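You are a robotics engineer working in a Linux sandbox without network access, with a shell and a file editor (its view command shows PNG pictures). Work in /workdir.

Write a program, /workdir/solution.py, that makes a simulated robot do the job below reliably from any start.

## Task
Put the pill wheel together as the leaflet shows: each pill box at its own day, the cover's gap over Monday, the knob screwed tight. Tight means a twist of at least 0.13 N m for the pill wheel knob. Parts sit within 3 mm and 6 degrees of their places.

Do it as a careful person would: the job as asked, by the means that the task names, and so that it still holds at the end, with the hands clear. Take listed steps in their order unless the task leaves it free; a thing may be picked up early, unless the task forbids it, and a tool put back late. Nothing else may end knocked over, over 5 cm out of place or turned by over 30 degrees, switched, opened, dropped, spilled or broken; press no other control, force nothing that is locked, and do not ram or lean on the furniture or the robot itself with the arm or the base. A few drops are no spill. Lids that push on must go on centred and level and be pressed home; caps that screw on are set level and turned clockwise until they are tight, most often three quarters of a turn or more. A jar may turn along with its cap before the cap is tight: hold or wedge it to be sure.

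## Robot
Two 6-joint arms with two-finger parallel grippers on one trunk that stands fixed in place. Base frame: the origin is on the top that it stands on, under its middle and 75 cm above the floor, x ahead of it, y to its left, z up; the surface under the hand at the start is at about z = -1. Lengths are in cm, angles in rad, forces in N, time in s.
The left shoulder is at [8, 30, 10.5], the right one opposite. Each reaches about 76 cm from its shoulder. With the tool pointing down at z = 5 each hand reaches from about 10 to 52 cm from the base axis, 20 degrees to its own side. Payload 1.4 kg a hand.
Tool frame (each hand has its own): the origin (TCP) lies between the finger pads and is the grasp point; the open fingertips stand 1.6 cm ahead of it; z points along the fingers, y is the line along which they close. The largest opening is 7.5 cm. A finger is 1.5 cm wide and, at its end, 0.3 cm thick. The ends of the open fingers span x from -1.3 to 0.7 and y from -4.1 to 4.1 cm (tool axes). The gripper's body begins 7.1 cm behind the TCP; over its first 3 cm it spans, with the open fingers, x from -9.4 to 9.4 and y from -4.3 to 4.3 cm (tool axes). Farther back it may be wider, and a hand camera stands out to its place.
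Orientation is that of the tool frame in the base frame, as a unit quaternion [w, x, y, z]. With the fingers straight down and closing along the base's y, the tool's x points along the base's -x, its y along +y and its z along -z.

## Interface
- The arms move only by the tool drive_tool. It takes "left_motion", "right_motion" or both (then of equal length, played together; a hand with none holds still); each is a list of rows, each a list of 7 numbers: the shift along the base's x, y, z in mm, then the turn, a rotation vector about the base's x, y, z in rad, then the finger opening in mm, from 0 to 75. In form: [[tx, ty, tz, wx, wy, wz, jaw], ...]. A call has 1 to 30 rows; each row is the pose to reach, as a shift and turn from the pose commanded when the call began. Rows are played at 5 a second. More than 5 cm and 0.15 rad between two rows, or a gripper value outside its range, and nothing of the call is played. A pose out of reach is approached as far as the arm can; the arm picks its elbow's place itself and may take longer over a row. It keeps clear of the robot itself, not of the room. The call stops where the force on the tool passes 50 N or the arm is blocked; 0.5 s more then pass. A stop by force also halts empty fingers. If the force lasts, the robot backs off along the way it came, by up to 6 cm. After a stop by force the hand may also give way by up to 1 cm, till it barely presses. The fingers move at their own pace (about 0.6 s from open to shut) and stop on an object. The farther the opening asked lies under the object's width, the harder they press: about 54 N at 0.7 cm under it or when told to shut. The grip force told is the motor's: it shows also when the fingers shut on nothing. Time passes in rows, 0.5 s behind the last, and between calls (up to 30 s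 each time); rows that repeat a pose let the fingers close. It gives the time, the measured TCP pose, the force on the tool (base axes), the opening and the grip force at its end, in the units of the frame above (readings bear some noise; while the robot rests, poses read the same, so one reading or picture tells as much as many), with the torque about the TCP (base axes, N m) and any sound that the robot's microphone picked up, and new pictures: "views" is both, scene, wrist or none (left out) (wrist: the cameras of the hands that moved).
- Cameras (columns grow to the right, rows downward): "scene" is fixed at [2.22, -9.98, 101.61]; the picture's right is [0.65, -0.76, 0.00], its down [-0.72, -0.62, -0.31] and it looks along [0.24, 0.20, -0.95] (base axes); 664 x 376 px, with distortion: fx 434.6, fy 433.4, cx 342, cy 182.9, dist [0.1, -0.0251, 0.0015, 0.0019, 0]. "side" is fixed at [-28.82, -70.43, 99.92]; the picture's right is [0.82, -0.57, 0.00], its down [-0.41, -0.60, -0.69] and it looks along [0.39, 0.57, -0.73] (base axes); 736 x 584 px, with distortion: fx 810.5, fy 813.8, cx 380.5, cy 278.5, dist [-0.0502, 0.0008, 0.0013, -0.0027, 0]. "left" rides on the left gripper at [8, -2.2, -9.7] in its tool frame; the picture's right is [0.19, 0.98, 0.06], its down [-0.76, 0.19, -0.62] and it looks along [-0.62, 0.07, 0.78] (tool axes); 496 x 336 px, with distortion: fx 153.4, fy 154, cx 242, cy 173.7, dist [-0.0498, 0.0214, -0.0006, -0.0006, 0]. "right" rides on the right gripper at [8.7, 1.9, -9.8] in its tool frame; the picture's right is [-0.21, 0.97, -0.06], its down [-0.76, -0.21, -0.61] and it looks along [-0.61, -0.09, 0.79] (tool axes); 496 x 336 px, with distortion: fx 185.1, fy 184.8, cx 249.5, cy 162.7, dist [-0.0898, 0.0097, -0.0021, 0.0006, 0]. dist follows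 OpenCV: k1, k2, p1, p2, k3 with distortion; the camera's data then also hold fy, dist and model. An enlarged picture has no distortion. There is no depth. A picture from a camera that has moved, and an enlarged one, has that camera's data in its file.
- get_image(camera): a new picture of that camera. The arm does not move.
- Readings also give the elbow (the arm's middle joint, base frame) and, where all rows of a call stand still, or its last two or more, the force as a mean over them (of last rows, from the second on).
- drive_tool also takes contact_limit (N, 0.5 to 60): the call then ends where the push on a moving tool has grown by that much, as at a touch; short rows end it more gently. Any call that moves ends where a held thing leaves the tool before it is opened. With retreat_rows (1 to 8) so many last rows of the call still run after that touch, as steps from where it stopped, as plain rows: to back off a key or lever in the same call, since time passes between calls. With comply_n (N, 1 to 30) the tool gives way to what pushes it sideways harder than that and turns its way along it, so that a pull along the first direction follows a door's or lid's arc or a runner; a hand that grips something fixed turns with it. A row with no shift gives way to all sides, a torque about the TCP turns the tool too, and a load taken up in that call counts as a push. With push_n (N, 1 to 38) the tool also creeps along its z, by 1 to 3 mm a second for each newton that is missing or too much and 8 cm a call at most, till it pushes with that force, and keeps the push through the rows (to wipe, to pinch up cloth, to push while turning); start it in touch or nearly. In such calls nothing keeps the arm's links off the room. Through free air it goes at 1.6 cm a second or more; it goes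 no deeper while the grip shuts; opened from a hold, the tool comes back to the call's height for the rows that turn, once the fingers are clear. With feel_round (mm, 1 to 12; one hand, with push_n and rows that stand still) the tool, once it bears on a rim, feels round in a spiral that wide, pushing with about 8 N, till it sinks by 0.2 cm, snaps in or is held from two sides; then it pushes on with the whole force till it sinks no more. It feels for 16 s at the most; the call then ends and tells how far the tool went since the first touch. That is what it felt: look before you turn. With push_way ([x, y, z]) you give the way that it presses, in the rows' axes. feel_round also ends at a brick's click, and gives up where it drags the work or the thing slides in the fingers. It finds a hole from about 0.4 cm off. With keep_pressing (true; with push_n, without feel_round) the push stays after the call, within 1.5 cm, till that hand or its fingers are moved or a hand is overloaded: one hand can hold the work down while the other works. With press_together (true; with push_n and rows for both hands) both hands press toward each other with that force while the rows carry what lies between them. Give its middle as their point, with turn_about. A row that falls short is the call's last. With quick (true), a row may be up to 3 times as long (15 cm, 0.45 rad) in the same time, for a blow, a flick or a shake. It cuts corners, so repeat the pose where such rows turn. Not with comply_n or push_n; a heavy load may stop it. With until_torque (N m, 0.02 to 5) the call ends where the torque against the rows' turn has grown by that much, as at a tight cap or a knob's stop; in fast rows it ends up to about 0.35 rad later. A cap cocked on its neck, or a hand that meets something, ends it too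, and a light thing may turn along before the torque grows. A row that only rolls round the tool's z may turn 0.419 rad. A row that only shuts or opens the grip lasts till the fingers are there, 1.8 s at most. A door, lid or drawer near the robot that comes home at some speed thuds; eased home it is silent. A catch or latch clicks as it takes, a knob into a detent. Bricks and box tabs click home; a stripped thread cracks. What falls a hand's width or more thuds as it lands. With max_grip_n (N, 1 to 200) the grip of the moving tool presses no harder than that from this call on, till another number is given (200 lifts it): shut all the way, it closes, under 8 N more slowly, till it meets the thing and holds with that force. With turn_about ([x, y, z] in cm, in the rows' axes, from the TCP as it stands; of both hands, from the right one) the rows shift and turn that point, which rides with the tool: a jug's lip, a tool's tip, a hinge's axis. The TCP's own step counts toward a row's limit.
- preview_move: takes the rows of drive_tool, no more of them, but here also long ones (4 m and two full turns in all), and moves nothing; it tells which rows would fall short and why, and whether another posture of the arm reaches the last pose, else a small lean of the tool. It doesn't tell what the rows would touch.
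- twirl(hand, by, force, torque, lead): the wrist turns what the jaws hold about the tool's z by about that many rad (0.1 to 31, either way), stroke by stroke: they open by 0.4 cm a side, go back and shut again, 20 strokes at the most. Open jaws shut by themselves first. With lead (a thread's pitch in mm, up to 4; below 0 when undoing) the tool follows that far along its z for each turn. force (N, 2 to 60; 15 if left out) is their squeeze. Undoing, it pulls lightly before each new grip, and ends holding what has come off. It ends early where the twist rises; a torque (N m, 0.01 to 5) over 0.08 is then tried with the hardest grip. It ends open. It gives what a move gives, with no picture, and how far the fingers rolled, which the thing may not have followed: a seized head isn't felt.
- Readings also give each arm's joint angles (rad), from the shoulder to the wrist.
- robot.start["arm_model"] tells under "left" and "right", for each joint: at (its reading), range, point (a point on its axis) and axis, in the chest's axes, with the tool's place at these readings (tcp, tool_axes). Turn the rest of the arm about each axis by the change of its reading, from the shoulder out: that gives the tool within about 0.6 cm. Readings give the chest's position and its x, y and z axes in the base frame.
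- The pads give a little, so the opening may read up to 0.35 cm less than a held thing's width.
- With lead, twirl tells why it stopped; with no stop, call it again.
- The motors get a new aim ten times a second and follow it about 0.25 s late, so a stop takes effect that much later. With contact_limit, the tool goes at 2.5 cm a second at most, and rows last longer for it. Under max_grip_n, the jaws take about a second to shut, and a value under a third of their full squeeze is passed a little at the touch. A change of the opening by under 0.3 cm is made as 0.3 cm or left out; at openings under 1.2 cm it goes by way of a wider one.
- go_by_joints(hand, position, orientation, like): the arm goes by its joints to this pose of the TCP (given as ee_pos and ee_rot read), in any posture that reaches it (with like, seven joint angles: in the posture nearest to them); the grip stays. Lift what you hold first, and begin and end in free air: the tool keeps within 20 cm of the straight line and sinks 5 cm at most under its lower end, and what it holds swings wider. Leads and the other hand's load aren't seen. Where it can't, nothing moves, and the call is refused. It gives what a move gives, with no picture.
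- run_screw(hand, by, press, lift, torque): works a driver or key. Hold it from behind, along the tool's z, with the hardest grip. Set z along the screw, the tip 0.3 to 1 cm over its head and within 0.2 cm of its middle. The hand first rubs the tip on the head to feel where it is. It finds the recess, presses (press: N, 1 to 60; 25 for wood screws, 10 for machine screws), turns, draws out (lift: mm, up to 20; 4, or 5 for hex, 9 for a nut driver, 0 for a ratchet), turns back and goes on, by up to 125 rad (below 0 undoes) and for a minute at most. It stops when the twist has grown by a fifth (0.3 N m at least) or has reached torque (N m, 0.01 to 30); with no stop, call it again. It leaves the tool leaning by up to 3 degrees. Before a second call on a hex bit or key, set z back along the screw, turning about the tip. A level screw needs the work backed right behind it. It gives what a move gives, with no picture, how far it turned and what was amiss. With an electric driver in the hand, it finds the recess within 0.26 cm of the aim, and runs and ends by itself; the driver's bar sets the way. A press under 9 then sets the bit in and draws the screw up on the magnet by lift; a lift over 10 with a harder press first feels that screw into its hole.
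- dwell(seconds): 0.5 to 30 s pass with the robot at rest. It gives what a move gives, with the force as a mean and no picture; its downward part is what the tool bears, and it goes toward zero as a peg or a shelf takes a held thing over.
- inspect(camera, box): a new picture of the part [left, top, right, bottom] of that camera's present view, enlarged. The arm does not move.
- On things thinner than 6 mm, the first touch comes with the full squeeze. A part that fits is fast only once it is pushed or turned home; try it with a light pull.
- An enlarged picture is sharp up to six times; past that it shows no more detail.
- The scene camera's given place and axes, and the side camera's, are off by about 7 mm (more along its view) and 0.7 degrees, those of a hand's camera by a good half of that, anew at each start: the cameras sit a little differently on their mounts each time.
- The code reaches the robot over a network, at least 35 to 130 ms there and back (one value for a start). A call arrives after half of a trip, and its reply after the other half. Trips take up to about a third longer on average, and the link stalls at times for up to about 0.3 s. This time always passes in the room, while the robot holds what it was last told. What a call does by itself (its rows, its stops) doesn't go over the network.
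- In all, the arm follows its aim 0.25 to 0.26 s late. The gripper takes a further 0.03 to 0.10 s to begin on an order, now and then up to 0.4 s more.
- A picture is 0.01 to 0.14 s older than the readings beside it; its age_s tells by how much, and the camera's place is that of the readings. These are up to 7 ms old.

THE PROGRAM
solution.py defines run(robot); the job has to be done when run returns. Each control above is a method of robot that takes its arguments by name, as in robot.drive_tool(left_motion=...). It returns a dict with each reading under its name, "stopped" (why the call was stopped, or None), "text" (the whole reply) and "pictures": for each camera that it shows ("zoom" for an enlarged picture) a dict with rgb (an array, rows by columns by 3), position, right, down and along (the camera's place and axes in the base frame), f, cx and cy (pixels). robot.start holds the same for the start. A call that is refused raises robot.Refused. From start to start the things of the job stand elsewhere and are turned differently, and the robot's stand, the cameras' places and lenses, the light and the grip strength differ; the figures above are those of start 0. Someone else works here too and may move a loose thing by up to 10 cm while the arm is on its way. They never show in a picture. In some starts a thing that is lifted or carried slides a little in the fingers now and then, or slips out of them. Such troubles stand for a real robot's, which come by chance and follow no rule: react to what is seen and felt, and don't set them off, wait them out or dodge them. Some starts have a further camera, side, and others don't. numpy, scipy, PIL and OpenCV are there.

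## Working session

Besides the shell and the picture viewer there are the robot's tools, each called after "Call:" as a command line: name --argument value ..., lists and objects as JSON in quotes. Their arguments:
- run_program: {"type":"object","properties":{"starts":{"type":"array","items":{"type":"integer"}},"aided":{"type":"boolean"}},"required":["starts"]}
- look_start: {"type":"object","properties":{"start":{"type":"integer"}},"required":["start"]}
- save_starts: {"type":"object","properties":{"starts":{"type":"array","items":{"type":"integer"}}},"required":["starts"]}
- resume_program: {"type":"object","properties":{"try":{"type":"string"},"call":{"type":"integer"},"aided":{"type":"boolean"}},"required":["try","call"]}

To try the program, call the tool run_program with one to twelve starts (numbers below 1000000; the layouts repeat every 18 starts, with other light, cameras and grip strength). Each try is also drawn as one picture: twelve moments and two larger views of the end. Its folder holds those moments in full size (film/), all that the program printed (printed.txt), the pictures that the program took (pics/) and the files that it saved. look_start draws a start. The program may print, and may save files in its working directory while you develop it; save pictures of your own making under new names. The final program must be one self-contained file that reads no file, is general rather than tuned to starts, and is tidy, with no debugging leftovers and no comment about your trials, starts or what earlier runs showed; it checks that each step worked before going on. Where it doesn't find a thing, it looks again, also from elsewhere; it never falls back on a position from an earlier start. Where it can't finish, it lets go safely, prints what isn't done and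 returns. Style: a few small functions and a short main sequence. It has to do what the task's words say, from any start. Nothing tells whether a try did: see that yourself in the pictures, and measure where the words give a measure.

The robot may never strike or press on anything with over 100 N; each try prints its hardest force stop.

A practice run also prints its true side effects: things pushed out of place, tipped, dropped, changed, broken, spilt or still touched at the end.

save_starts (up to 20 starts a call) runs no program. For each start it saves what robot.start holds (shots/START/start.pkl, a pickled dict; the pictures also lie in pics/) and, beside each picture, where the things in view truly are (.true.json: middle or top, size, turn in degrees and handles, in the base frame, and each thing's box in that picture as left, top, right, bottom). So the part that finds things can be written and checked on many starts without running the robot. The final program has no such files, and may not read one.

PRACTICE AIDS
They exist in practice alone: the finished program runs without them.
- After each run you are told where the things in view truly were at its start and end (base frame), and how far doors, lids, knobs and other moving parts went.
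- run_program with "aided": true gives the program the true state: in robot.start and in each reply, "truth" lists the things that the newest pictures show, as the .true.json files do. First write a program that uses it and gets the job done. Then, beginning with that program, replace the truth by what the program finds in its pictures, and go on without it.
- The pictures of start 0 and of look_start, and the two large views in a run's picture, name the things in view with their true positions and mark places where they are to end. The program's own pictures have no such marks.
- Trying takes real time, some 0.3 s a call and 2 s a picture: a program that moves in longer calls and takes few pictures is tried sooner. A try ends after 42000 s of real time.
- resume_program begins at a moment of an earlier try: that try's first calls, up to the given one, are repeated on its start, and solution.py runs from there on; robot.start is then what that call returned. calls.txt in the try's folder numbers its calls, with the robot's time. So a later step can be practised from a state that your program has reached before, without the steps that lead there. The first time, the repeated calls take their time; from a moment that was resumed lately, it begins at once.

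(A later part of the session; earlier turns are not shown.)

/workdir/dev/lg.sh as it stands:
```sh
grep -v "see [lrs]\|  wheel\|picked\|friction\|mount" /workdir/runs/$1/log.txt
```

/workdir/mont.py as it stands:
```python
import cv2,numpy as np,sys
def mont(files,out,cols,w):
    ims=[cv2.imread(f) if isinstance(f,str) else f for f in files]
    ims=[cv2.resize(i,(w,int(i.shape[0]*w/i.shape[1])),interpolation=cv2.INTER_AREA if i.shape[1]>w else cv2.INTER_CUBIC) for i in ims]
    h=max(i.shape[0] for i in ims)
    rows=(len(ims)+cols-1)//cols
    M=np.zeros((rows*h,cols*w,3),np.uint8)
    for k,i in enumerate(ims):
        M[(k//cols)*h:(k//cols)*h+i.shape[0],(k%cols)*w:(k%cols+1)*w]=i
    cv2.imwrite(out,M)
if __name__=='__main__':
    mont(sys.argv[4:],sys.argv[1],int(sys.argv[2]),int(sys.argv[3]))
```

```bash
cd /workdir && dev/lg.sh 025_start43 | cut -c1-170 | head -44; n=$(grep -n "PLAN Wednesday.*True" runs/025_start43/log.txt | head -1 | cut -d: -f1); sed -n "$n,$((n+58))p" runs/025_start43/log.txt | cut -c1-130
```

```text
[36 75s] calib resid max (1.7) at 29 of 89 rms (0.56)
[36 75s] calib ['(11 -1 3 -12 -10 -47)', '(-1 8 -1 24 40 -25)'] table (-0.46) dia (18.17) wheel (30.2 -0.6) (168.1)
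[46 75s] SURVEY wheel (30.2 -0.6) (168.1) dia (18.17) Mo(37.2 18.2 149.2) Tu(37.0 31.3 -155.3) We(47.5 -25.1 96.6) Th(23.9 24.2 179.6) Fr(44.4 -16.8 173.9) Sa(26.9 13.9 -
[46 75s] PLAN Monday box left from (37.2 18.2 -0.5) lean (0) w (4.0) to (31.2 4.1 1.3) True
[76 136s] INSERTED Monday box 22
[80 140s] SEATED Monday box (0.2 -0.7 -1.2 0.3 -0.5 -0.0)
[80 140s] PLAN Tuesday box left from (37.0 31.3 -0.5) lean (10) w (4.0) to (34.3 1.7 1.3) True
[124 193s] INSERTED Tuesday box 36
[128 197s] SEATED Tuesday box (0.3 -0.8 -1.0 -0.3 0.1 0.2)
[128 197s] PLAN Wednesday box right from (47.5 -25.1 -0.5) lean (0) w (4.0) to (48.0 -26.0 -0.5) False
[147 235s] PLAN Wednesday box right from (48.0 -26.0 -1.0) lean (10) w (4.0) to (34.5 -2.5 1.4) True
[366 471s] SETBACK insert the Wednesday box does not go into its seat share 0.89
[378 479s] SURVEY wheel (30.3 -0.4) (168.3) dia (18.17) We(34.4 -2.4 -25.7) Th(23.9 24.2 179.6) Fr(44.4 -16.8 173.9) Sa(26.9 13.9 -176.0) Su(14.6 -11.3 -164.9) co(26.2 -3
[384 512s] PLAN Wednesday box right from (34.0 -18.0 -0.9) lean (10) w (4.0) to (34.6 -2.4 1.3) True
[588 723s] SETBACK insert the Wednesday box does not go into its seat share 0.91
[600 731s] SURVEY wheel (30.3 -0.3) (167.1) dia (18.17) We(34.2 -2.7 -23.3) Th(23.9 24.2 179.7) Fr(44.4 -16.8 173.9) Sa(26.9 13.9 -176.0) Su(14.6 -11.4 -164.8) co(26.2 -3
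[606 763s] PLAN Wednesday box right from (34.5 -18.2 -0.9) lean (10) w (4.0) to (34.7 -2.4 1.3) True
[856 1033s] SETBACK insert the Wednesday box does not go into its seat share 0.88
[868 1041s] SURVEY wheel (30.4 -0.3) (163.5) dia (18.17) We(34.2 -2.8 -32.0) Th(23.9 24.2 179.6) Fr(44.4 -16.8 173.9) Sa(26.9 13.9 -176.0) Su(14.6 -11.3 -165.4) co(26.2 -
[874 1074s] PLAN Wednesday box right from (34.3 -17.9 -0.9) lean (10) w (4.0) to (34.6 -2.6 1.3) True
[1120 1337s] SETBACK insert the Wednesday box does not go into its seat share 0.87
[1132 1344s] SURVEY wheel (30.4 -0.3) (163.3) dia (18.17) We(34.5 -2.3 -32.1) Th(23.9 24.2 179.6) Fr(44.4 -16.8 173.9) Sa(26.9 13.9 -176.0) Su(14.6 -11.3 -165.4) co(26.2 
[1138 1377s] PLAN Wednesday box right from (34.3 -17.8 -0.9) lean (0) w (4.0) to (34.5 -2.6 1.3) True
[1180 1425s] INSERTED Wednesday box 28
[1184 1430s] SEATED Wednesday box (0.3 0.6 -0.4 -0.3 0.1 0.2)
[1184 1430s] PLAN Thursday box left from (23.9 24.2 -0.5) lean (10) w (4.0) to (31.0 -5.3 1.3) True
[1215 1477s] INSERTED Thursday box 20
[1219 1481s] SEATED Thursday box (0.3 0.9 -0.9 1.0 -0.9 1.5)
[1219 1481s] PLAN Friday box right from (44.4 -16.8 -0.5) lean (0) w (4.0) to (27.0 -3.9 1.4) True
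[1292 1564s] INSERTED Friday box 62
[1296 1568s] SEATED Friday box (0.5 0.9 -1.7 -2.6 -1.2 0.1)
[1296 1568s] PLAN Saturday box left from (26.9 13.9 -0.5) lean (10) w (4.0) to (25.3 0.0 1.3) True
[1325 1610s] INSERTED Saturday box 18
[1329 1614s] SEATED Saturday box (0.5 -0.2 -0.4 -3.1 -1.2 0.8)
[1329 1614s] PLAN Sunday box right from (14.6 -11.3 -0.5) lean (20) w (4.0) to (27.6 3.8 1.3) True
[1357 1659s] INSERTED Sunday box 17
[1361 1663s] SEATED Sunday box (0.7 0.1 -0.4 1.9 -0.8 -0.8)
[1361 1663s] PLAN cover right from (26.2 -33.6 -0.5) lean (0) w (3.8) to (30.4 -0.2 4.6) True
[1383 1692s] INSERTED cover 14
[1391 1702s] PLAN cover right from (30.2 -0.4 5.7) lean (0) w (3.8) to (30.2 -0.5 4.7) True
[1419 1734s] INSERTED cover 20
[1427 1743s] PLAN cover right from (30.2 -0.4 5.5) lean (0) w (3.8) to (30.2 -0.5 4.5) True
[1454 1774s] INSERTED cover 19
[1462 1783s] PLAN cover right from (30.3 -0.4 5.6) lean (0) w (3.8) to (30.2 -0.4 4.6) True
[147 235s] PLAN Wednesday box right from (48.0 -26.0 -1.0) lean (10) w (4.0) to (34.5 -2.5 1.4) True
[150 242s]   see r Wed 0.82 d (0.3 3.3 0.5 0.7 -0.2 0.5) z (-0.45)
[152 244s]   see r Wed 0.95 d (0.2 1.3 -1.6 -0.4 0.9 -0.7) z (-0.61)
[156 250s]   see r Wed 0.90 d (-1.1 -2.2 -0.2 -1.2 0.6 -0.2) z (0.59)
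[156 250s]   picked gap 3.97 grip 17.0 hold (1.4 0.5 0.3 -0.5 0.9 -0.1)
[158 254s]   see r Wed 0.99 d (0.0 0.0 -0.0 0.0 -0.1 0.2) seat (-2.5 0.4 41.5 -0.6 0.2 0.6)
[159 254s]   wheel 0.93 d (-0.2 -1.9 -0.6 0.1 -0.1 -0.1) load (-3.1 2.5 42.1 -0.7 0.3 0.7)
[161 256s]   see r Wed 0.80 d (-0.1 -0.0 0.1 0.3 0.3 0.2) seat (-0.8 -0.5 11.0 -0.2 0.7 0.2)
[162 256s]   wheel 0.89 d (-0.4 -0.3 -0.4 0.1 0.1 -0.2) load (-0.7 0.1 11.5 -0.2 0.5 0.4)
[165 259s]   wheel 0.90 d (-0.2 -0.2 -0.6 -0.2 -0.1 0.2) load (0.5 1.0 11.6 -0.1 0.2 0.4)
[167 262s]   see r Wed 0.94 d (-5.4 -3.8 6.4 -1.1 0.7 2.6) seat (-3.9 -5.9 5.4 -2.8 1.0 3.0)
[168 262s]   wheel 0.90 d (-0.5 0.3 -0.7 0.0 0.1 0.0) load (-3.3 -6.0 6.2 -2.7 0.9 3.0)
[174 269s]   see r Wed 0.72 d (5.3 3.0 -5.5 -1.6 0.1 -2.5) seat (0.7 -0.1 6.3 -2.6 0.0 -1.6)
[175 269s]   wheel 0.88 d (0.8 0.2 0.6 0.1 0.1 -0.4) load (0.0 -0.3 5.7 -2.7 -0.1 -1.2)
[176 269s]   wheel 0.87 d (0.0 -0.0 0.1 -0.0 -0.0 0.0) load (0.0 -0.3 5.6 -2.7 -0.1 -1.2)
[178 272s]   see r Wed 0.77 d (0.1 0.0 -0.5 2.9 -1.9 -0.5) seat (-0.3 -0.1 4.3 0.6 -0.5 -1.6)
[179 272s]   wheel 0.88 d (-0.3 0.1 -0.8 -0.1 0.0 0.1) load (0.0 -0.2 5.2 0.7 -0.5 -1.8)
[182 275s]   see r Wed 0.81 d (0.3 0.7 -0.3 -0.2 0.9 0.4) seat (-0.6 0.6 11.1 -0.6 0.7 0.2)
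[183 275s]   wheel 0.90 d (-0.4 -0.1 0.6 -0.0 0.0 0.1) load (-0.3 0.7 10.6 -0.5 0.7 0.1)
[185 277s]   wheel 0.90 d (0.6 -0.4 0.2 -0.1 -0.2 -0.1) load (-0.3 0.7 10.5 -0.6 0.7 0.1)
[188 280s]   see r Wed 0.94 d (-4.4 -3.0 5.3 -1.0 0.3 2.5) seat (-2.6 -4.4 4.6 -2.7 0.8 2.6)
[189 280s]   wheel 0.90 d (-0.2 -0.1 -0.7 -0.1 0.0 -0.0) load (-2.5 -4.2 5.3 -2.7 0.8 2.6)
[195 288s]   see r Wed 0.72 d (3.2 2.1 -3.2 0.7 -0.9 -1.0) seat (0.6 -0.6 7.9 0.2 -0.2 -0.7)
[196 288s]   wheel 0.88 d (1.3 0.0 0.4 0.1 -0.1 -0.5) load (-0.6 -0.7 7.5 0.1 -0.2 -0.2)
[209 302s]   wheel 0.88 d (0.5 0.3 0.3 0.0 -0.2 0.1) load (-0.5 -0.7 7.5 0.1 -0.2 -0.3)
[223 319s]   see r Wed 0.75 d (1.3 0.8 -1.9 -0.1 1.0 -1.4) seat (0.6 0.8 4.5 -0.5 0.6 -1.7)
[224 319s]   wheel 0.89 d (0.3 0.0 -1.1 -0.2 0.1 -0.0) load (0.3 0.6 5.6 -0.4 0.6 -1.7)
[229 325s]   see r Wed 0.79 d (-0.0 -0.1 -0.1 0.3 -0.2 -0.0) seat (0.6 0.7 10.8 0.4 -0.3 -0.1)
[230 325s]   wheel 0.87 d (-2.8 2.1 1.9 0.2 0.2 0.5) load (3.8 -0.4 9.1 0.3 -0.6 -0.6)
[235 330s]   wheel 0.90 d (1.5 -1.1 -0.2 0.1 0.0 -0.4) load (-2.6 1.5 9.5 0.8 1.3 -0.3)
[240 336s]   see r Wed 0.76 d (-0.5 -1.0 0.6 -0.2 -0.8 -0.5) seat (2.2 5.6 6.5 1.6 -0.7 -0.8)
[241 336s]   wheel 0.88 d (0.8 -0.0 -1.2 -0.1 -0.2 0.0) load (1.6 5.3 7.5 1.6 -0.4 -0.9)
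[246 343s]   see r Wed 0.81 d (0.5 0.9 -0.5 -0.0 0.9 0.3) seat (0.3 2.4 12.8 -0.1 0.8 0.3)
[247 343s]   wheel 0.90 d (-1.2 0.9 1.1 0.2 0.3 0.2) load (1.6 1.9 12.0 -0.1 0.5 0.1)
[260 358s]   wheel 0.86 d (1.2 -0.1 -0.1 -0.1 -0.3 0.0) load (9.0 9.9 12.3 1.5 -1.1 -0.3)
[274 376s]   see r Wed 0.77 d (-0.4 -0.9 0.4 -0.0 -0.7 -0.2) seat (3.2 4.6 6.2 0.5 -0.1 -0.6)
[275 376s]   wheel 0.88 d (-0.5 0.2 -1.2 -0.0 0.2 0.0) load (3.7 4.6 7.5 0.6 -0.3 -0.6)
[278 379s]   see r Wed 0.75 d (0.5 1.0 -0.5 0.2 0.8 0.3) seat (0.1 1.6 8.6 0.2 0.6 0.2)
[279 379s]   wheel 0.88 d (-1.2 0.5 0.4 -0.1 -0.0 0.3) load (1.5 1.4 8.2 0.3 0.7 -0.1)
[292 395s]   wheel 0.89 d (1.0 -0.5 0.9 0.2 0.1 -0.2) load (-1.4 2.5 8.2 0.7 1.5 0.1)
[302 407s]   see r Wed 0.79 d (-0.5 -1.0 0.5 -0.3 -0.8 -0.4) seat (0.5 0.8 5.2 0.2 0.3 -0.7)
[303 407s]   wheel 0.89 d (0.0 0.5 -1.3 -0.1 0.1 -0.0) load (0.7 0.4 6.5 0.3 0.2 -0.7)
[306 410s]   see r Wed 0.75 d (0.4 0.9 -0.4 0.0 0.8 0.3) seat (-0.2 0.2 10.0 -0.3 0.8 0.4)
[307 410s]   wheel 0.89 d (-0.8 0.2 0.7 -0.1 -0.2 0.3) load (0.7 0.1 9.1 -0.3 1.0 0.1)
[314 417s]   wheel 0.90 d (1.1 -0.6 0.4 0.2 0.1 -0.3) load (-1.8 0.1 9.1 -0.3 1.7 -0.0)
[320 424s]   see r Wed 0.91 d (-4.2 -2.7 5.3 -0.9 0.2 3.1) seat (-2.8 -3.5 4.4 -2.1 1.1 2.8)
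[321 424s]   wheel 0.90 d (-0.1 -0.2 -0.9 -0.2 -0.1 0.0) load (-2.7 -3.4 5.2 -1.9 1.3 2.8)
[325 430s]   see r Wed 0.80 d (4.2 2.0 -4.6 0.0 0.1 -3.2) seat (2.6 6.0 7.9 0.5 0.0 -3.1)
[326 430s]   wheel 0.89 d (-1.4 1.0 0.3 0.1 0.1 0.2) load (4.3 5.6 7.8 0.4 -0.1 -3.3)
[339 444s]   wheel 0.87 d (1.0 -0.6 0.8 0.0 -0.1 -0.2) load (-0.4 1.2 7.6 -0.4 1.0 -3.2)
[345 451s]   see r Wed 0.80 d (0.1 0.3 -0.2 0.5 -0.1 0.2) seat (1.4 1.3 5.9 -0.0 0.8 -3.2)
[346 451s]   wheel 0.89 d (0.7 -0.4 -1.3 -0.1 -0.1 -0.0) load (0.5 1.4 7.1 0.0 0.9 -3.1)
[349 454s]   see r Wed 0.75 d (0.0 0.0 0.0 -0.0 0.0 0.0) seat (0.5 -1.5 10.0 -0.4 -0.1 -0.2)
[350 454s]   wheel 0.89 d (-1.3 0.8 1.7 0.0 -0.1 0.3) load (2.1 -1.9 8.1 -0.5 -0.0 -0.5)
[356 461s]   wheel 0.90 d (0.1 0.3 -0.4 0.2 0.2 -0.1) load (-1.5 0.5 8.1 0.1 1.0 -0.5)
[364 470s]   see r Wed 0.77 d (-0.1 -0.2 0.2 -0.3 0.0 -0.0) seat (-1.3 0.4 6.5 -0.4 0.8 -1.0)
[365 470s]   wheel 0.89 d (0.3 -0.5 -1.2 -0.2 -0.0 -0.1) load (-1.7 0.7 7.6 -0.2 1.0 -1.0)
[366 471s] SETBACK insert the Wednesday box does not go into its seat share 0.89
[371 479s]   wheel 0.88 d (-1.2 -0.1 -0.0 -0.3 -0.1 -2.0)
```

```bash
cd /workdir/runs/025_start43/fit; python3 /workdir/mont.py /workdir/v/a.jpg 3 560 158.jpg 161.jpg 167.jpg 168.jpg 174.jpg 178.jpg; grep -A14 "^157 r" ../joints.txt | cut -c1-170; grep -A16 "^248 r" ../joints.txt | cut -c1-170
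```

```text
157 r 11 moved (657.6 -149.1 35.3 -39.9 112.5 1069.8) lead (-1.4 -29.2 15.8 -14.6 13.5 8.4) F (5.8 4.5 0.6) (0.00 0.04 0.03)
160 r 9 moved (-9.7 -0.0 124.3 -130.2 -1.8 3.3) lead (-4.9 -24.3 18.4 -18.4 2.2 7.2) F (4.5 4.5 0.1) (-0.08 0.05 0.08)
163 r 3 moved (1.4 1.6 -0.3 -11.3 4.4 -0.4) lead (-1.6 -1.1 -2.1 -6.2 11.7 -0.4) F (2.7 2.0 0.8) (-0.02 0.13 0.03)
164 r 3 moved (0.7 -0.0 0.1 7.1 2.6 -1.8) lead (-0.9 0.5 -2.5 9.0 11.3 1.0) F (-0.9 -0.1 -0.9) (0.09 0.01 -0.03)
166 r 9 moved (0.7 32.6 1.5 -7.3 -1.5 0.5) lead (-0.8 23.1 -3.9 -10.6 0.3 -1.3) F (-2.7 -3.7 1.2) (0.00 0.03 -0.04)
169 r 5 moved (-0.2 -24.3 -8.4 9.8 1.2 -0.8) lead (-0.6 -28.1 -12.4 6.4 12.0 -0.5) F (0.5 -0.8 -2.4) (0.06 -0.03 0.02)
170 r 6 moved (-2.0 -6.6 29.6 -30.5 6.1 32.2) lead (-8.0 -20.3 17.1 -34.8 10.6 22.3) F (3.4 3.7 2.4) (-0.02 -0.02 0.22)
171 r 4 moved (-0.2 -1.2 3.3 -3.2 -4.0 0.5) lead (-8.9 0.9 14.7 -33.7 -10.3 23.9) F (2.9 4.6 4.6) (-0.11 -0.05 0.24)
172 r 4 moved (-0.2 0.7 -0.5 -0.0 4.2 -0.2) lead (-9.6 0.1 -2.1 -35.8 10.0 26.2) F (-0.8 0.7 1.8) (-0.01 -0.01 0.17)
173 r 4 moved (-1.2 0.1 -0.1 -0.0 -6.2 1.4) lead (-9.4 0.0 -2.1 -37.8 -7.3 26.9) F (-2.7 -0.3 2.0) (-0.06 -0.11 0.32)
177 r 6 moved (1.2 1.7 0.9 -1.4 0.0 -1.6) lead (-3.1 38.3 -2.9 -24.7 -0.4 5.0) F (-3.5 -3.5 4.6) (-0.01 -0.08 0.10)
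180 r 3 moved (-1.4 -2.8 -2.3 3.6 0.4 0.1) lead (-8.3 -18.8 -17.7 6.7 -0.2 17.4) F (0.0 0.1 -2.2) (0.02 -0.04 0.14)
181 r 5 moved (1.7 14.1 -40.1 44.6 -8.4 -26.5) lead (-3.1 20.8 -21.6 10.3 -11.4 -13.1) F (-4.6 -4.5 -2.6) (-0.01 -0.07 -0.04)
184 r 3 moved (-0.3 -0.7 -0.2 0.2 2.8 0.6) lead (-1.6 1.1 -2.3 -4.7 11.8 2.1) F (-0.4 -0.6 -0.2) (0.01 0.07 0.05)
186 r 3 moved (-0.2 0.0 0.3 0.2 2.1 -0.1) lead (-1.7 0.3 -2.8 -4.8 13.2 2.8) F (-1.2 -1.2 -0.8) (0.01 0.06 -0.01)
248 r 3 moved (-1.4 0.4 0.2 8.7 2.7 0.6) lead (-0.1 -2.4 -3.5 8.4 6.5 5.2) F (-1.7 -1.0 -0.4) (0.06 -0.06 0.02)
249 r 3 moved (-0.2 -0.4 -0.1 -34.2 -2.7 -0.4) lead (-1.3 -1.5 -3.2 -55.4 -14.4 6.2) F (-0.8 -1.7 1.4) (-0.08 0.05 0.00)
250 r 4 moved (0.2 -1.0 0.6 23.1 -5.5 -0.2) lead (-1.7 -0.9 -4.0 17.5 -10.3 6.1) F (1.4 1.1 -0.9) (-0.01 -0.11 0.03)
251 r 3 moved (-0.3 1.4 -0.5 13.7 22.5 0.4) lead (-1.3 -3.3 -2.8 6.2 12.2 5.5) F (0.3 0.2 -0.3) (0.05 0.01 0.03)
252 r 4 moved (-0.5 -0.1 -0.0 -42.6 -9.7 -0.2) lead (-1.0 -1.8 -3.3 -46.6 -21.6 6.1) F (-0.6 -2.0 -0.4) (-0.13 0.08 0.01)
253 r 5 moved (0.2 -1.0 0.8 31.1 -11.1 0.3) lead (-1.7 -0.9 -4.2 15.3 -14.6 5.6) F (-0.6 0.0 -0.3) (-0.03 -0.07 0.02)
254 r 3 moved (-0.3 -0.1 -0.1 6.9 3.8 0.0) lead (-1.2 -1.9 -3.2 10.0 2.9 5.8) F (-1.4 -0.2 -1.4) (0.03 -0.05 0.05)
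255 r 3 moved (1.7 1.0 -0.1 -31.6 -1.9 -0.3) lead (-3.2 -2.9 -3.2 -50.5 -16.4 6.2) F (-1.1 -1.8 0.6) (-0.08 0.09 0.03)
256 r 4 moved (-0.1 -0.1 -0.5 31.8 21.2 0.2) lead (-1.4 -1.8 -2.9 8.8 8.5 5.6) F (0.4 0.9 -1.2) (0.05 -0.01 0.04)
257 r 4 moved (-0.9 -0.8 0.3 -40.6 -10.4 -0.0) lead (-0.6 -1.2 -3.7 -38.2 -25.1 5.8) F (0.1 0.6 1.1) (-0.11 -0.01 0.02)
258 r 5 moved (1.0 0.2 -0.0 40.2 -15.8 0.0) lead (-2.5 -2.1 -3.3 8.0 -14.1 5.8) F (1.0 -0.6 -0.9) (0.01 -0.08 0.04)
259 r 3 moved (-0.6 0.9 -0.9 -45.5 28.1 0.2) lead (-0.9 -2.8 -2.5 -30.2 3.4 5.7) F (-0.8 -1.2 0.8) (0.00 0.08 0.05)
261 r 5 moved (-0.7 -0.9 0.9 41.2 -25.7 -0.1) lead (-0.8 -1.0 -4.3 9.4 -9.8 6.0) F (-0.7 -0.6 -1.7) (0.01 -0.11 0.02)
262 r 3 moved (-0.1 -0.3 0.6 -18.3 10.1 -0.1) lead (-1.4 -1.6 -3.9 -12.4 17.1 5.9) F (0.9 0.8 -0.5) (0.03 0.11 0.06)
263 r 4 moved (-0.3 0.5 -0.7 13.2 -9.5 0.0) lead (-1.3 -2.4 -2.7 13.3 -9.1 5.8) F (0.1 0.9 -0.9) (0.00 -0.12 0.03)
264 r 3 moved (1.0 0.6 -0.2 9.6 13.8 0.1) lead (-2.5 -2.5 -3.2 6.5 9.6 5.7) F (-1.6 -0.2 -1.5) (0.08 -0.01 0.01)
265 r 3 moved (-0.4 -0.9 0.5 -38.0 -2.6 -0.1) lead (-1.2 -1.0 -3.8 -37.2 -16.6 6.0) F (-0.3 -0.1 0.4) (-0.04 0.09 -0.03)
```

View /workdir/v/a.jpg

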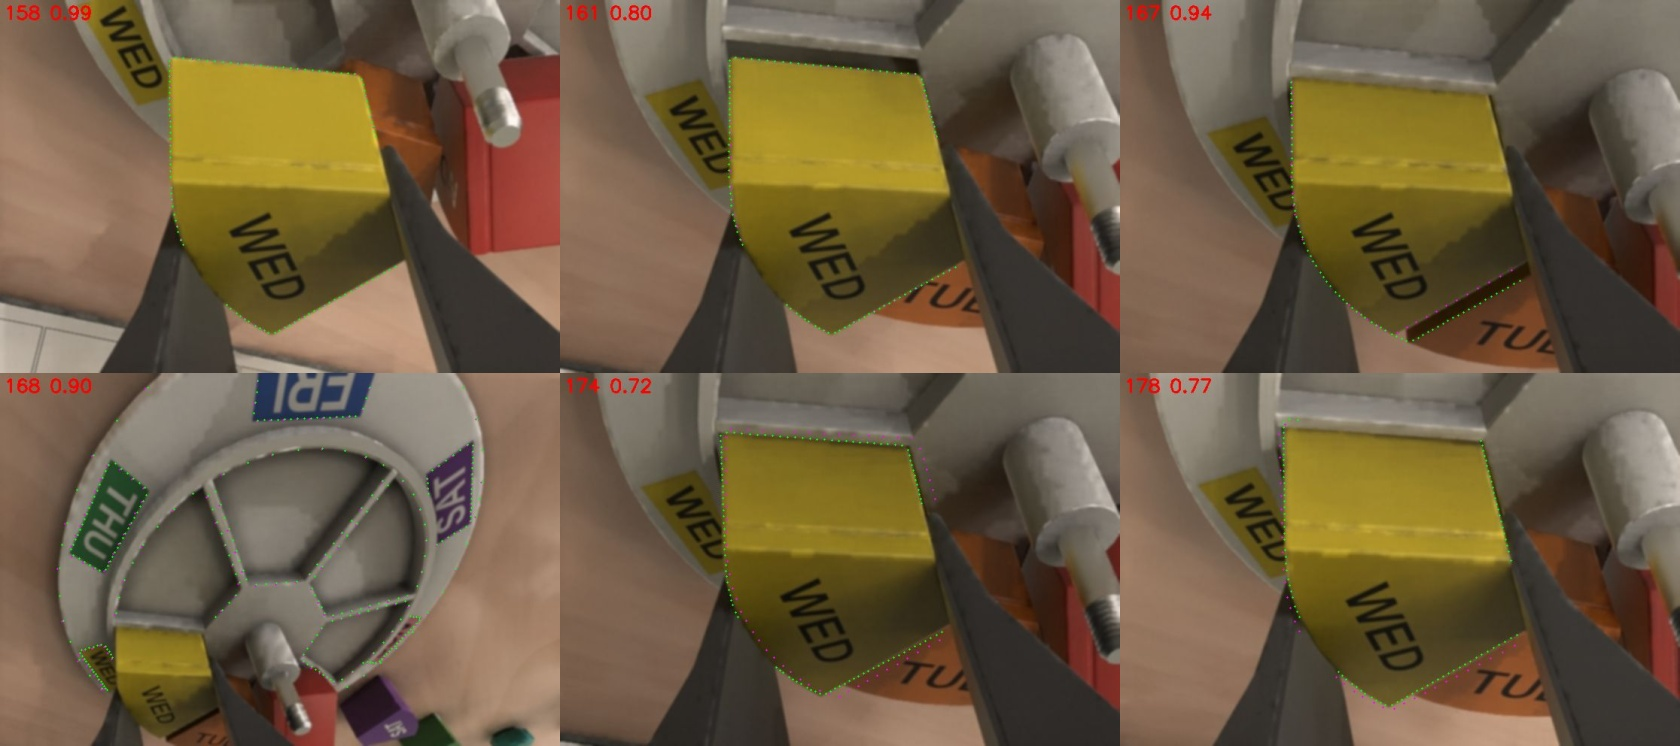

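```bash
cd /workdir; grep -H INSERTED runs/025*/log.txt | awk '$NF>30' | sed 's/runs.025_//; s/.log.txt//' | cut -c1-80; show(){ n=$(grep -n "PLAN $2.*True" runs/025_start$1/log.txt | head -1 | cut -d: -f1); sed -n "${n}p;$((n+4)),$((n+$3))p" runs/025_start$1/log.txt | cut -c1-130; }; show 57 Friday 21; show 47 Thursday 21; show 47 Sunday 17; show 43 Friday 16
```

```text
start0:[180 292s] INSERTED Wednesday box 40
start0:[363 556s] INSERTED Saturday box 83
start0:[482 720s] INSERTED knob 42
start37:[245 369s] INSERTED Thursday box 59
start37:[334 479s] INSERTED Saturday box 36
start38:[297 404s] INSERTED Friday box 81
start40:[521 736s] INSERTED knob 126
start43:[124 193s] INSERTED Tuesday box 36
start43:[1292 1564s] INSERTED Friday box 62
start47:[482 661s] INSERTED Thursday box 43
start47:[636 821s] INSERTED Friday box 140
[309 601s] PLAN Friday box right from (24.0 -28.0 -0.2) lean (10) w (3.9) to (34.6 -11.4 2.0) True
[318 619s]   picked gap 3.86 grip 17.1 hold (2.7 0.6 -1.8 -0.3 0.3 -0.5)
[320 624s]   see r Fri 0.87 d (-0.5 -0.5 0.5 -0.5 0.4 -0.3) seat (-1.3 -0.1 47.2 -0.2 0.0 -0.5)
[321 624s]   wheel 0.93 d (0.2 0.5 -1.0 -0.6 0.1 0.1) load (-1.0 -1.2 48.0 0.3 0.2 -0.6)
[323 627s]   see r Fri 0.87 d (-0.2 -0.3 0.3 -0.9 0.5 -0.1) seat (0.8 -0.3 15.3 -0.8 -0.2 -0.2)
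[324 627s]   wheel 0.94 d (-0.7 -1.0 -0.2 -0.2 0.1 0.1) load (0.9 0.8 15.5 -0.6 -0.1 -0.3)
[326 629s]   wheel 0.92 d (0.1 0.5 0.6 0.2 -0.0 -0.0) load (1.2 1.9 15.5 -0.4 -0.2 -0.3)
[328 632s]   see r Fri 0.92 d (-0.2 -0.7 0.1 0.2 -0.7 -0.1) seat (-0.1 -1.7 4.7 -1.6 0.3 -0.4)
[329 632s]   wheel 0.88 d (-0.2 -0.2 -1.0 0.0 0.1 -0.1) load (-0.1 -1.4 5.8 -1.6 0.2 -0.3)
[332 636s]   see r Fri 0.88 d (0.8 0.7 -0.4 -0.1 -0.4 0.1) seat (-0.9 -0.3 9.7 0.1 -0.1 0.5)
[333 636s]   wheel 0.90 d (1.0 -1.3 0.5 -0.1 -0.0 -0.2) load (-2.3 0.4 9.2 0.2 -0.1 0.6)
[342 646s]   wheel 0.90 d (-0.5 0.5 0.2 -0.1 -0.1 0.1) load (1.3 0.3 9.2 -0.0 -1.1 0.5)
[350 656s]   see r Fri 0.86 d (-0.6 -0.3 0.2 0.6 0.2 -0.1) seat (-0.7 -0.7 4.0 -0.2 0.2 0.4)
[351 656s]   wheel 0.89 d (-0.3 0.3 -0.5 0.1 0.1 -0.0) load (-0.3 -0.8 4.6 -0.3 -0.0 0.4)
[354 660s]   see r Fri 0.88 d (0.7 0.8 -0.4 0.1 -0.2 0.1) seat (0.8 1.1 12.3 0.3 -0.2 -0.0)
[355 660s]   wheel 0.90 d (1.4 -0.7 0.2 -0.1 -0.2 -0.1) load (-0.6 1.1 12.0 0.3 -0.0 0.1)
[365 671s]   wheel 0.89 d (-0.7 0.5 0.2 0.0 0.1 0.1) load (1.2 0.3 12.0 0.1 -0.6 0.0)
[368 675s]   see r Fri 0.88 d (-0.7 -0.9 0.5 -0.3 0.2 -0.2) seat (-0.0 -1.6 4.6 -1.3 0.1 -0.1)
[369 675s]   wheel 0.88 d (-0.3 -0.4 -0.7 -0.1 -0.0 -0.0) load (0.0 -1.1 5.3 -1.3 0.1 -0.1)
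[180 294s] PLAN Thursday box left from (22.2 4.0 -0.5) lean (10) w (4.0) to (39.8 -9.4 1.8) True
[189 309s]   picked gap 3.91 grip 16.0 hold (0.3 0.1 -1.0 -0.2 -0.2 -0.1)
[191 313s]   see l Thu 0.98 d (0.0 -0.1 0.1 -0.4 0.3 0.2) seat (-0.7 -0.6 45.5 0.1 0.9 0.4)
[192 313s]   wheel 0.92 d (2.7 2.2 0.9 0.2 -0.8 -0.5) load (-2.5 1.9 44.4 0.9 1.0 0.8)
[195 318s]   see l Thu 0.80 d (-0.2 0.1 -0.1 0.3 0.2 -0.3) seat (0.6 0.4 7.9 0.5 -0.4 -0.2)
[196 318s]   wheel 0.86 d (-1.0 0.4 0.3 -0.0 -0.1 0.1) load (0.1 -0.7 7.5 0.6 -0.5 -0.3)
[199 322s]   wheel 0.88 d (-0.4 -0.4 -0.0 -0.0 -0.0 -0.1) load (0.1 -0.7 7.5 0.7 -0.4 -0.3)
[203 327s]   see l Thu 0.99 d (0.2 0.2 1.2 1.1 -1.1 -0.4) seat (-0.6 -2.4 7.2 -1.1 -1.6 -0.7)
[204 327s]   wheel 0.88 d (-0.3 -0.2 -0.5 0.2 -0.1 -0.0) load (-0.4 -2.8 7.6 -1.0 -1.4 -0.6)
[208 331s]   see l Thu 0.74 d (-0.1 -0.1 -1.2 -0.4 0.3 0.1) seat (-1.2 -0.6 7.3 0.4 0.2 0.3)
[209 331s]   wheel 0.89 d (-0.0 -0.1 1.0 -0.2 0.2 0.0) load (-1.1 -0.5 6.4 0.2 0.1 0.3)
[221 345s]   wheel 0.89 d (-0.6 1.2 -0.9 0.2 0.1 0.0) load (-0.9 -0.4 6.5 0.2 0.0 0.3)
[235 363s]   see l Thu 0.80 d (0.0 -0.2 0.3 -1.0 0.4 0.6) seat (2.2 -0.6 7.7 0.5 -0.4 0.9)
[236 363s]   wheel 0.89 d (0.1 -1.4 -0.4 -0.1 -0.2 -0.1) load (3.6 -0.7 8.2 0.6 -0.5 1.0)
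[239 366s]   see l Thu 0.75 d (-0.0 0.1 -0.0 -0.0 0.2 -0.1) seat (2.3 0.5 10.5 0.5 -0.3 0.1)
[240 366s]   wheel 0.89 d (-0.8 -0.8 1.5 -0.1 -0.2 -0.2) load (3.0 -0.3 9.0 0.7 -0.5 0.3)
[253 381s]   wheel 0.88 d (0.7 0.8 -1.0 0.1 0.1 0.2) load (-0.9 0.6 8.7 1.2 0.5 0.2)
[256 385s]   see l Thu 0.88 d (-0.1 0.2 0.0 0.6 -0.2 0.1) seat (-0.9 -2.3 6.6 0.3 -0.3 0.5)
[257 385s]   wheel 0.91 d (0.3 0.2 -0.4 0.0 0.2 0.1) load (-1.0 -2.0 7.0 0.2 -0.3 0.4)
[701 911s] PLAN Sunday box right from (27.9 -36.1 -0.4) lean (0) w (4.0) to (42.9 -18.2 1.8) True
[710 927s]   picked gap 3.91 grip 15.8 hold (0.6 0.0 -1.8 -0.3 0.9 -0.1)
[713 934s]   see r Sun 0.80 d (-0.3 -0.3 0.2 -0.4 0.1 -0.1) seat (-1.8 0.8 47.8 0.2 0.0 0.0)
[714 934s]   wheel 0.98 d (-1.5 0.9 -0.8 -0.4 0.1 0.4) load (0.1 0.9 48.3 0.5 0.3 -0.4)
[716 937s]   see r Sun 0.90 d (-0.6 -0.0 0.4 0.4 -0.3 0.0) seat (-0.4 -0.5 14.6 0.8 0.3 0.1)
[717 937s]   wheel 1.00 d (0.5 -0.3 -0.3 -0.2 -0.2 0.0) load (-0.8 -0.8 14.7 0.7 0.6 0.0)
[722 942s]   wheel 1.00 d (0.4 -0.8 0.6 0.2 0.1 -0.3) load (-0.7 1.6 14.4 1.3 0.6 0.0)
[725 947s]   see r Sun 0.93 d (-0.1 0.1 0.2 -0.2 0.5 0.3) seat (-0.5 0.0 5.1 -0.7 0.6 0.4)
[726 947s]   wheel 1.00 d (0.5 0.0 -0.8 -0.1 -0.0 0.0) load (-0.7 -0.4 5.8 -0.6 0.7 0.4)
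[729 950s]   see r Sun 0.97 d (-0.1 0.1 -0.1 0.4 0.3 -0.3) seat (-0.5 -0.2 13.8 0.0 0.5 -0.4)
[730 950s]   wheel 1.00 d (-1.6 0.6 0.4 -0.1 0.1 0.2) load (0.9 0.6 13.3 0.1 0.6 -0.6)
[733 952s]   wheel 1.00 d (0.7 0.1 0.4 0.2 0.0 -0.1) load (0.1 0.9 13.5 0.2 0.8 -0.7)
[740 961s]   see r Sun 0.93 d (0.1 -0.1 0.1 -0.3 -0.4 0.3) seat (0.1 -0.2 5.7 -0.7 0.8 -0.5)
[741 961s]   wheel 1.00 d (0.6 -0.8 -0.7 -0.0 0.0 -0.1) load (-0.9 -0.1 6.4 -0.7 0.8 -0.4)
[746 966s]   see r Sun 0.97 d (-0.1 -0.1 0.1 -0.1 0.2 -0.1) seat (-1.0 -0.0 9.9 -0.2 0.1 0.1)
[1219 1481s] PLAN Friday box right from (44.4 -16.8 -0.5) lean (0) w (4.0) to (27.0 -3.9 1.4) True
[1230 1504s]   picked gap 4.0 grip 16.5 hold (-0.2 0.4 -2.9 -0.6 0.1 -0.2)
[1232 1508s]   see r Fri 0.94 d (-0.0 0.0 0.1 0.0 0.0 0.0) seat (0.5 0.9 43.6 -0.0 -0.5 -0.7)
[1233 1508s]   wheel 0.90 d (-2.3 1.5 -1.2 0.2 0.3 0.3) load (0.1 2.9 44.7 0.4 -0.4 -1.0)
[1235 1511s]   see r Fri 0.85 d (-0.3 0.7 0.6 0.8 0.1 0.1) seat (-0.3 -1.2 11.6 -1.1 0.3 -0.0)
[1236 1511s]   wheel 0.87 d (-0.8 0.5 -1.3 0.1 0.4 0.0) load (-0.4 -0.5 12.7 -0.7 0.5 -0.0)
[1243 1518s]   wheel 0.88 d (1.0 -0.2 0.9 0.2 -0.0 -0.1) load (-1.4 -1.0 12.9 -0.8 0.7 -0.0)
[1247 1523s]   see r Fri 0.79 d (0.5 -0.9 -0.7 0.2 0.1 0.1) seat (1.4 0.7 3.5 -1.0 -0.8 -0.0)
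[1248 1523s]   wheel 0.85 d (0.1 -0.7 -1.3 -0.2 -0.3 -0.1) load (0.9 0.4 4.8 -1.4 -0.9 0.1)
[1251 1526s]   see r Fri 0.86 d (-0.7 0.4 0.3 -1.2 -0.1 -0.2) seat (-0.2 0.5 11.9 1.0 -0.7 -0.4)
[1252 1526s]   wheel 0.86 d (-0.8 0.1 0.7 -0.3 -0.1 0.2) load (-0.6 1.1 11.1 0.7 -0.6 -0.6)
[1254 1528s]   wheel 0.87 d (0.7 0.6 0.6 0.4 0.1 -0.1) load (-0.5 -0.3 11.4 0.5 -0.6 -0.7)
[1261 1536s]   see r Fri 0.81 d (0.6 -0.3 -0.2 1.1 -0.0 0.1) seat (0.6 0.4 3.3 -0.1 -1.1 -0.4)
[1262 1536s]   wheel 0.85 d (-0.3 0.0 -1.2 -0.1 -0.0 -0.0) load (0.4 0.7 4.4 -0.2 -1.0 -0.4)
```

```bash
cd /workdir; j(){ awk -v a=$2 -v b=$3 '$1>=a && $1<=b' runs/025_start$1/joints.txt | cut -c1-150; echo; }; j 47 715 739; j 43 1234 1260; j 57 322 349; python3 mont.py v/a.jpg 3 540 runs/025_start47/fit/{716,725}.jpg runs/025_start43/fit/{1235,1247}.jpg runs/025_start57/fit/{323,328}.jpg
```

```text
715 r 10 moved (1.9 0.7 134.9 -133.0 3.6 -5.4) lead (6.7 17.5 8.5 -10.9 12.3 -8.4) F (2.0 -0.3 2.4) (0.03 0.09 -0.02)
718 r 3 moved (-2.5 -1.0 -0.3 -10.3 3.5 0.5) lead (0.9 -2.8 -6.7 -8.5 10.1 -0.9) F (-0.6 0.2 -0.7) (0.05 0.06 -0.03)
719 r 3 moved (-0.3 0.3 -0.7 1.8 -8.2 -0.2) lead (-1.4 -4.1 -6.3 0.7 -6.5 -0.1) F (0.2 -0.4 -0.1) (-0.02 0.02 -0.02)
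720 r 3 moved (-1.7 0.2 0.4 0.6 2.5 0.3) lead (0.0 -4.0 -7.4 2.0 10.3 -0.6) F (-0.8 -0.7 -0.5) (0.04 -0.02 0.02)
721 r 3 moved (-0.1 0.5 -1.2 1.2 -3.2 -0.0) lead (-1.5 -4.3 -5.7 1.3 -8.0 -0.3) F (-2.4 -0.9 -0.7) (-0.03 -0.07 0.01)
723 r 3 moved (0.0 -1.2 1.8 -2.9 5.3 0.0) lead (-1.7 -2.6 -8.7 5.4 10.2 -0.4) F (1.9 0.8 -0.2) (0.04 0.04 -0.03)
724 r 10 moved (1.1 27.4 -2.5 1.7 0.3 0.8) lead (-2.8 29.0 -4.4 -17.0 1.0 -1.2) F (-3.8 -1.2 2.5) (0.01 0.07 0.03)
727 r 4 moved (-3.3 -22.2 2.2 -0.3 -2.4 -0.9) lead (-7.0 -26.4 8.5 -10.5 3.1 -9.6) F (5.1 2.1 0.2) (-0.01 0.02 0.00)
728 r 3 moved (6.5 2.7 -4.6 7.4 12.6 11.7) lead (5.6 17.4 -20.0 9.8 10.4 7.3) F (-7.9 -3.5 -1.7) (0.03 -0.03 0.06)
731 r 3 moved (-1.8 0.5 -2.6 -0.9 -3.3 0.0) lead (0.1 -3.6 -4.0 -10.5 -8.2 -0.7) F (-0.2 -0.5 -0.9) (-0.05 0.00 0.01)
732 r 3 moved (-1.1 0.5 -1.1 1.7 -4.8 0.2) lead (-0.6 -3.6 -5.5 -0.3 -7.0 -0.9) F (-2.6 -1.4 -0.5) (-0.06 -0.07 0.00)
734 r 3 moved (-0.9 -0.6 1.3 -3.2 1.0 0.2) lead (-0.8 -2.5 -7.9 -8.3 0.4 -0.9) F (0.0 1.0 0.3) (-0.02 0.01 -0.03)
735 r 3 moved (0.4 0.3 -1.2 2.1 -3.2 -0.4) lead (-2.1 -3.4 -5.3 -0.4 -6.6 -0.2) F (-3.3 -1.2 -1.1) (-0.04 -0.01 0.00)
736 r 3 moved (-0.9 -0.4 1.0 -0.6 2.3 -0.2) lead (-0.8 -2.7 -7.6 2.4 9.7 -0.5) F (-1.6 -0.3 -1.0) (0.01 -0.03 0.00)
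737 r 3 moved (-0.3 0.4 -1.0 0.6 -4.4 -0.1) lead (-1.4 -3.5 -5.6 1.2 -5.0 -0.5) F (-2.3 -0.6 -2.0) (-0.03 -0.01 0.01)
738 r 3 moved (-0.0 0.1 -0.1 -0.0 2.5 -0.0) lead (-1.7 -3.2 -6.5 1.8 9.0 -0.6) F (-1.6 -0.1 -2.0) (0.06 0.00 0.00)
739 r 9 moved (-0.6 22.0 -1.0 -0.0 -2.3 0.2) lead (-1.1 33.3 -5.6 -16.8 -4.7 -0.9) F (-6.4 -2.0 2.5) (0.04 -0.09 -0.03)

1234 r 9 moved (2.1 26.6 104.8 -134.7 -14.2 -13.0) lead (5.2 18.7 11.0 -11.7 -13.3 -7.0) F (0.4 0.2 2.7) (-0.11 -0.01 -0.09)
1237 r 3 moved (-2.4 -1.9 -0.7 -8.7 3.4 0.2) lead (1.2 2.6 -3.9 -7.2 11.6 2.5) F (0.5 0.9 -0.3) (0.00 0.10 0.02)
1238 r 3 moved (0.3 -0.1 0.1 17.0 -8.8 -1.2) lead (-1.5 0.8 -4.7 1.4 -14.8 3.9) F (-1.3 -1.4 -1.8) (-0.02 -0.07 -0.01)
1239 r 3 moved (-0.2 0.1 0.5 -15.4 6.9 0.5) lead (-1.0 0.6 -5.1 -6.2 9.5 2.2) F (1.2 1.2 -0.6) (-0.04 0.11 0.05)
1240 r 3 moved (0.4 0.1 -0.3 5.4 -3.3 -0.6) lead (-1.5 0.7 -4.3 7.6 -16.3 3.3) F (0.5 -0.6 -1.0) (-0.01 -0.11 0.02)
1241 r 3 moved (-0.9 0.0 -0.3 -1.9 1.5 0.0) lead (-0.3 0.7 -4.3 -8.4 -4.3 2.6) F (-1.0 -1.2 -1.4) (-0.07 -0.02 -0.05)
1242 r 3 moved (0.1 -0.2 0.1 -0.0 -3.1 0.5) lead (-1.3 0.9 -4.7 0.5 -15.4 2.2) F (1.1 0.4 -0.4) (-0.09 -0.04 0.02)
1244 r 3 moved (-1.5 0.3 0.2 0.3 3.5 -0.4) lead (0.3 0.4 -4.8 0.1 12.6 3.1) F (-0.7 -1.0 -1.3) (0.03 -0.01 -0.04)
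1245 r 3 moved (-0.1 -0.1 -0.2 -0.3 -1.4 -0.0) lead (-1.0 0.8 -4.4 -9.5 -0.8 2.7) F (-1.3 -0.6 -0.5) (-0.06 0.01 -0.02)
1246 r 9 moved (0.3 27.8 -0.2 -0.2 -0.4 -0.1) lead (-1.5 39.7 -4.4 -19.5 -1.7 2.8) F (-4.4 -5.1 4.0) (-0.03 -0.23 -0.03)
1249 r 4 moved (-0.4 -27.8 -3.1 3.8 1.2 -0.0) lead (-1.1 -20.3 -1.4 -3.5 -2.9 2.8) F (1.7 1.1 -1.2) (-0.03 -0.01 0.02)
1250 r 4 moved (12.1 5.2 0.1 3.8 23.1 17.3) lead (6.3 22.6 -21.2 12.1 10.3 11.9) F (-4.0 -4.2 -1.2) (0.10 0.01 0.05)
1253 r 3 moved (-1.7 -1.6 0.4 -2.2 -9.1 0.0) lead (1.0 2.4 -5.4 -8.8 -12.1 2.5) F (-1.1 -0.3 -0.9) (-0.06 -0.03 0.00)
1255 r 3 moved (0.2 0.1 -0.2 -0.1 4.0 0.1) lead (-0.9 0.7 -4.8 -11.6 8.8 2.5) F (-0.4 -0.3 0.1) (0.03 0.08 0.03)
1256 r 3 moved (0.3 -0.2 0.2 -1.9 -4.0 0.0) lead (-1.0 1.1 -5.2 -10.9 -12.1 2.5) F (0.2 -0.7 0.3) (-0.07 0.01 0.06)
1257 r 3 moved (-1.3 0.1 -0.0 0.5 3.6 -0.3) lead (0.6 0.7 -4.9 -0.8 8.9 2.9) F (-1.4 -0.8 -0.8) (0.00 0.05 -0.03)
1258 r 3 moved (1.2 -0.1 -0.6 -1.6 -3.6 0.4) lead (-1.9 0.9 -4.4 -10.3 -12.8 2.2) F (0.3 0.1 -0.5) (-0.06 0.02 0.01)
1259 r 3 moved (0.1 -0.2 0.4 1.3 3.6 -0.1) lead (-0.8 1.0 -5.3 -1.5 8.1 2.6) F (-1.4 -1.0 -0.9) (0.07 0.02 0.02)
1260 r 9 moved (0.5 26.3 -1.7 -0.1 -1.6 -0.5) lead (-1.1 36.9 -3.2 -20.9 -12.7 3.0) F (-4.2 -5.2 3.4) (-0.10 -0.24 -0.01)

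322 r 10 moved (1.2 26.6 98.9 -125.7 5.0 -8.8) lead (5.8 12.5 21.8 -19.0 14.1 -8.5) F (1.0 0.0 2.8) (0.05 0.09 0.02)
325 r 3 moved (-0.6 -1.1 -0.6 -4.0 -3.4 0.5) lead (0.7 -4.6 2.6 -13.4 -14.6 -0.5) F (0.3 0.1 0.4) (-0.10 -0.03 -0.05)
327 r 10 moved (-0.9 32.7 1.1 0.9 -1.7 -0.5) lead (1.0 29.9 0.9 -22.5 -14.7 0.6) F (-4.2 -3.3 3.2) (0.00 0.10 -0.06)
330 r 5 moved (0.7 -30.3 -2.1 -1.4 5.0 0.3) lead (5.0 -23.0 -12.4 -13.1 11.3 0.3) F (-0.1 0.1 -2.6) (0.04 0.05 0.01)
331 r 4 moved (-5.3 1.7 21.4 -11.0 -21.9 -14.3) lead (-3.7 10.5 9.3 -10.6 -9.8 -2.5) F (0.8 1.4 1.4) (-0.08 -0.02 -0.06)
334 r 3 moved (1.5 -0.4 -0.6 -0.3 13.9 1.7) lead (-1.2 -5.1 1.5 -17.0 12.3 -0.6) F (-1.8 -0.6 -0.6) (0.02 0.10 -0.03)
335 r 3 moved (0.9 0.0 -0.0 -0.0 -0.3 0.3) lead (-0.6 -5.4 1.0 -18.8 0.4 0.8) F (-1.3 -1.7 -1.3) (-0.02 0.05 0.00)
336 r 3 moved (0.8 0.3 0.2 -8.8 5.3 -0.2) lead (-0.6 -5.7 0.7 -12.0 10.7 1.3) F (0.2 -0.1 -0.1) (-0.01 0.12 0.02)
337 r 3 moved (1.6 -0.2 -0.6 3.4 -3.1 -0.0) lead (-1.3 -5.3 1.5 7.7 -11.7 1.1) F (-0.4 -0.2 -0.7) (0.00 -0.08 -0.01)
338 r 3 moved (0.3 0.1 0.3 8.2 5.6 -0.2) lead (-0.0 -5.5 0.6 0.8 10.8 1.3) F (-0.9 -1.2 -1.9) (0.05 0.02 0.00)
339 r 3 moved (-1.7 0.2 0.1 -0.9 -2.7 0.4) lead (2.0 -5.6 0.9 -20.1 2.2 0.7) F (-2.5 -2.0 -1.7) (-0.03 0.06 0.00)
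340 r 3 moved (0.2 -0.3 -0.3 -9.2 0.1 -0.1) lead (0.1 -5.2 1.2 -13.8 -0.6 1.3) F (-0.4 -0.2 0.4) (-0.03 0.05 -0.03)
341 r 3 moved (-0.0 -0.2 0.5 2.4 0.5 -0.1) lead (0.3 -5.2 0.4 5.4 -1.0 1.2) F (-0.7 -0.3 -0.3) (0.06 -0.03 -0.04)
343 r 3 moved (-0.3 0.1 -0.3 0.2 -3.2 0.0) lead (0.5 -5.5 1.2 -5.6 -14.6 1.1) F (-0.4 -0.6 -0.8) (-0.07 0.00 0.07)
344 r 3 moved (0.6 -0.0 -0.2 -0.1 -0.2 0.2) lead (-0.3 -5.4 1.2 -5.3 -15.8 0.9) F (-0.7 0.3 -0.6) (-0.07 -0.03 -0.02)
345 r 3 moved (-0.1 -0.2 -0.1 0.4 1.3 -0.1) lead (0.4 -5.3 1.1 5.9 -2.9 1.2) F (0.0 -0.1 0.3) (0.01 -0.02 -0.01)
346 r 3 moved (-0.2 -0.1 0.2 -0.7 -3.2 0.1) lead (0.5 -5.4 0.7 -4.4 -14.3 1.0) F (-0.7 -0.2 -0.7) (-0.05 -0.03 0.02)
347 r 3 moved (-0.2 0.2 0.0 0.3 0.6 -0.1) lead (0.5 -5.6 0.9 6.8 -2.1 1.2) F (0.9 0.5 -0.4) (0.01 -0.03 -0.02)
348 r 3 moved (-0.1 -1.1 0.2 0.6 0.0 -0.1) lead (0.4 -4.4 0.7 6.8 -1.5 1.2) F (1.3 1.0 0.2) (-0.01 -0.01 -0.01)
349 r 8 moved (-0.3 16.9 1.5 -2.9 -2.6 0.2) lead (0.6 28.0 -0.6 -20.5 -13.0 0.9) F (-2.5 -2.1 2.8) (-0.05 0.01 0.01)
```

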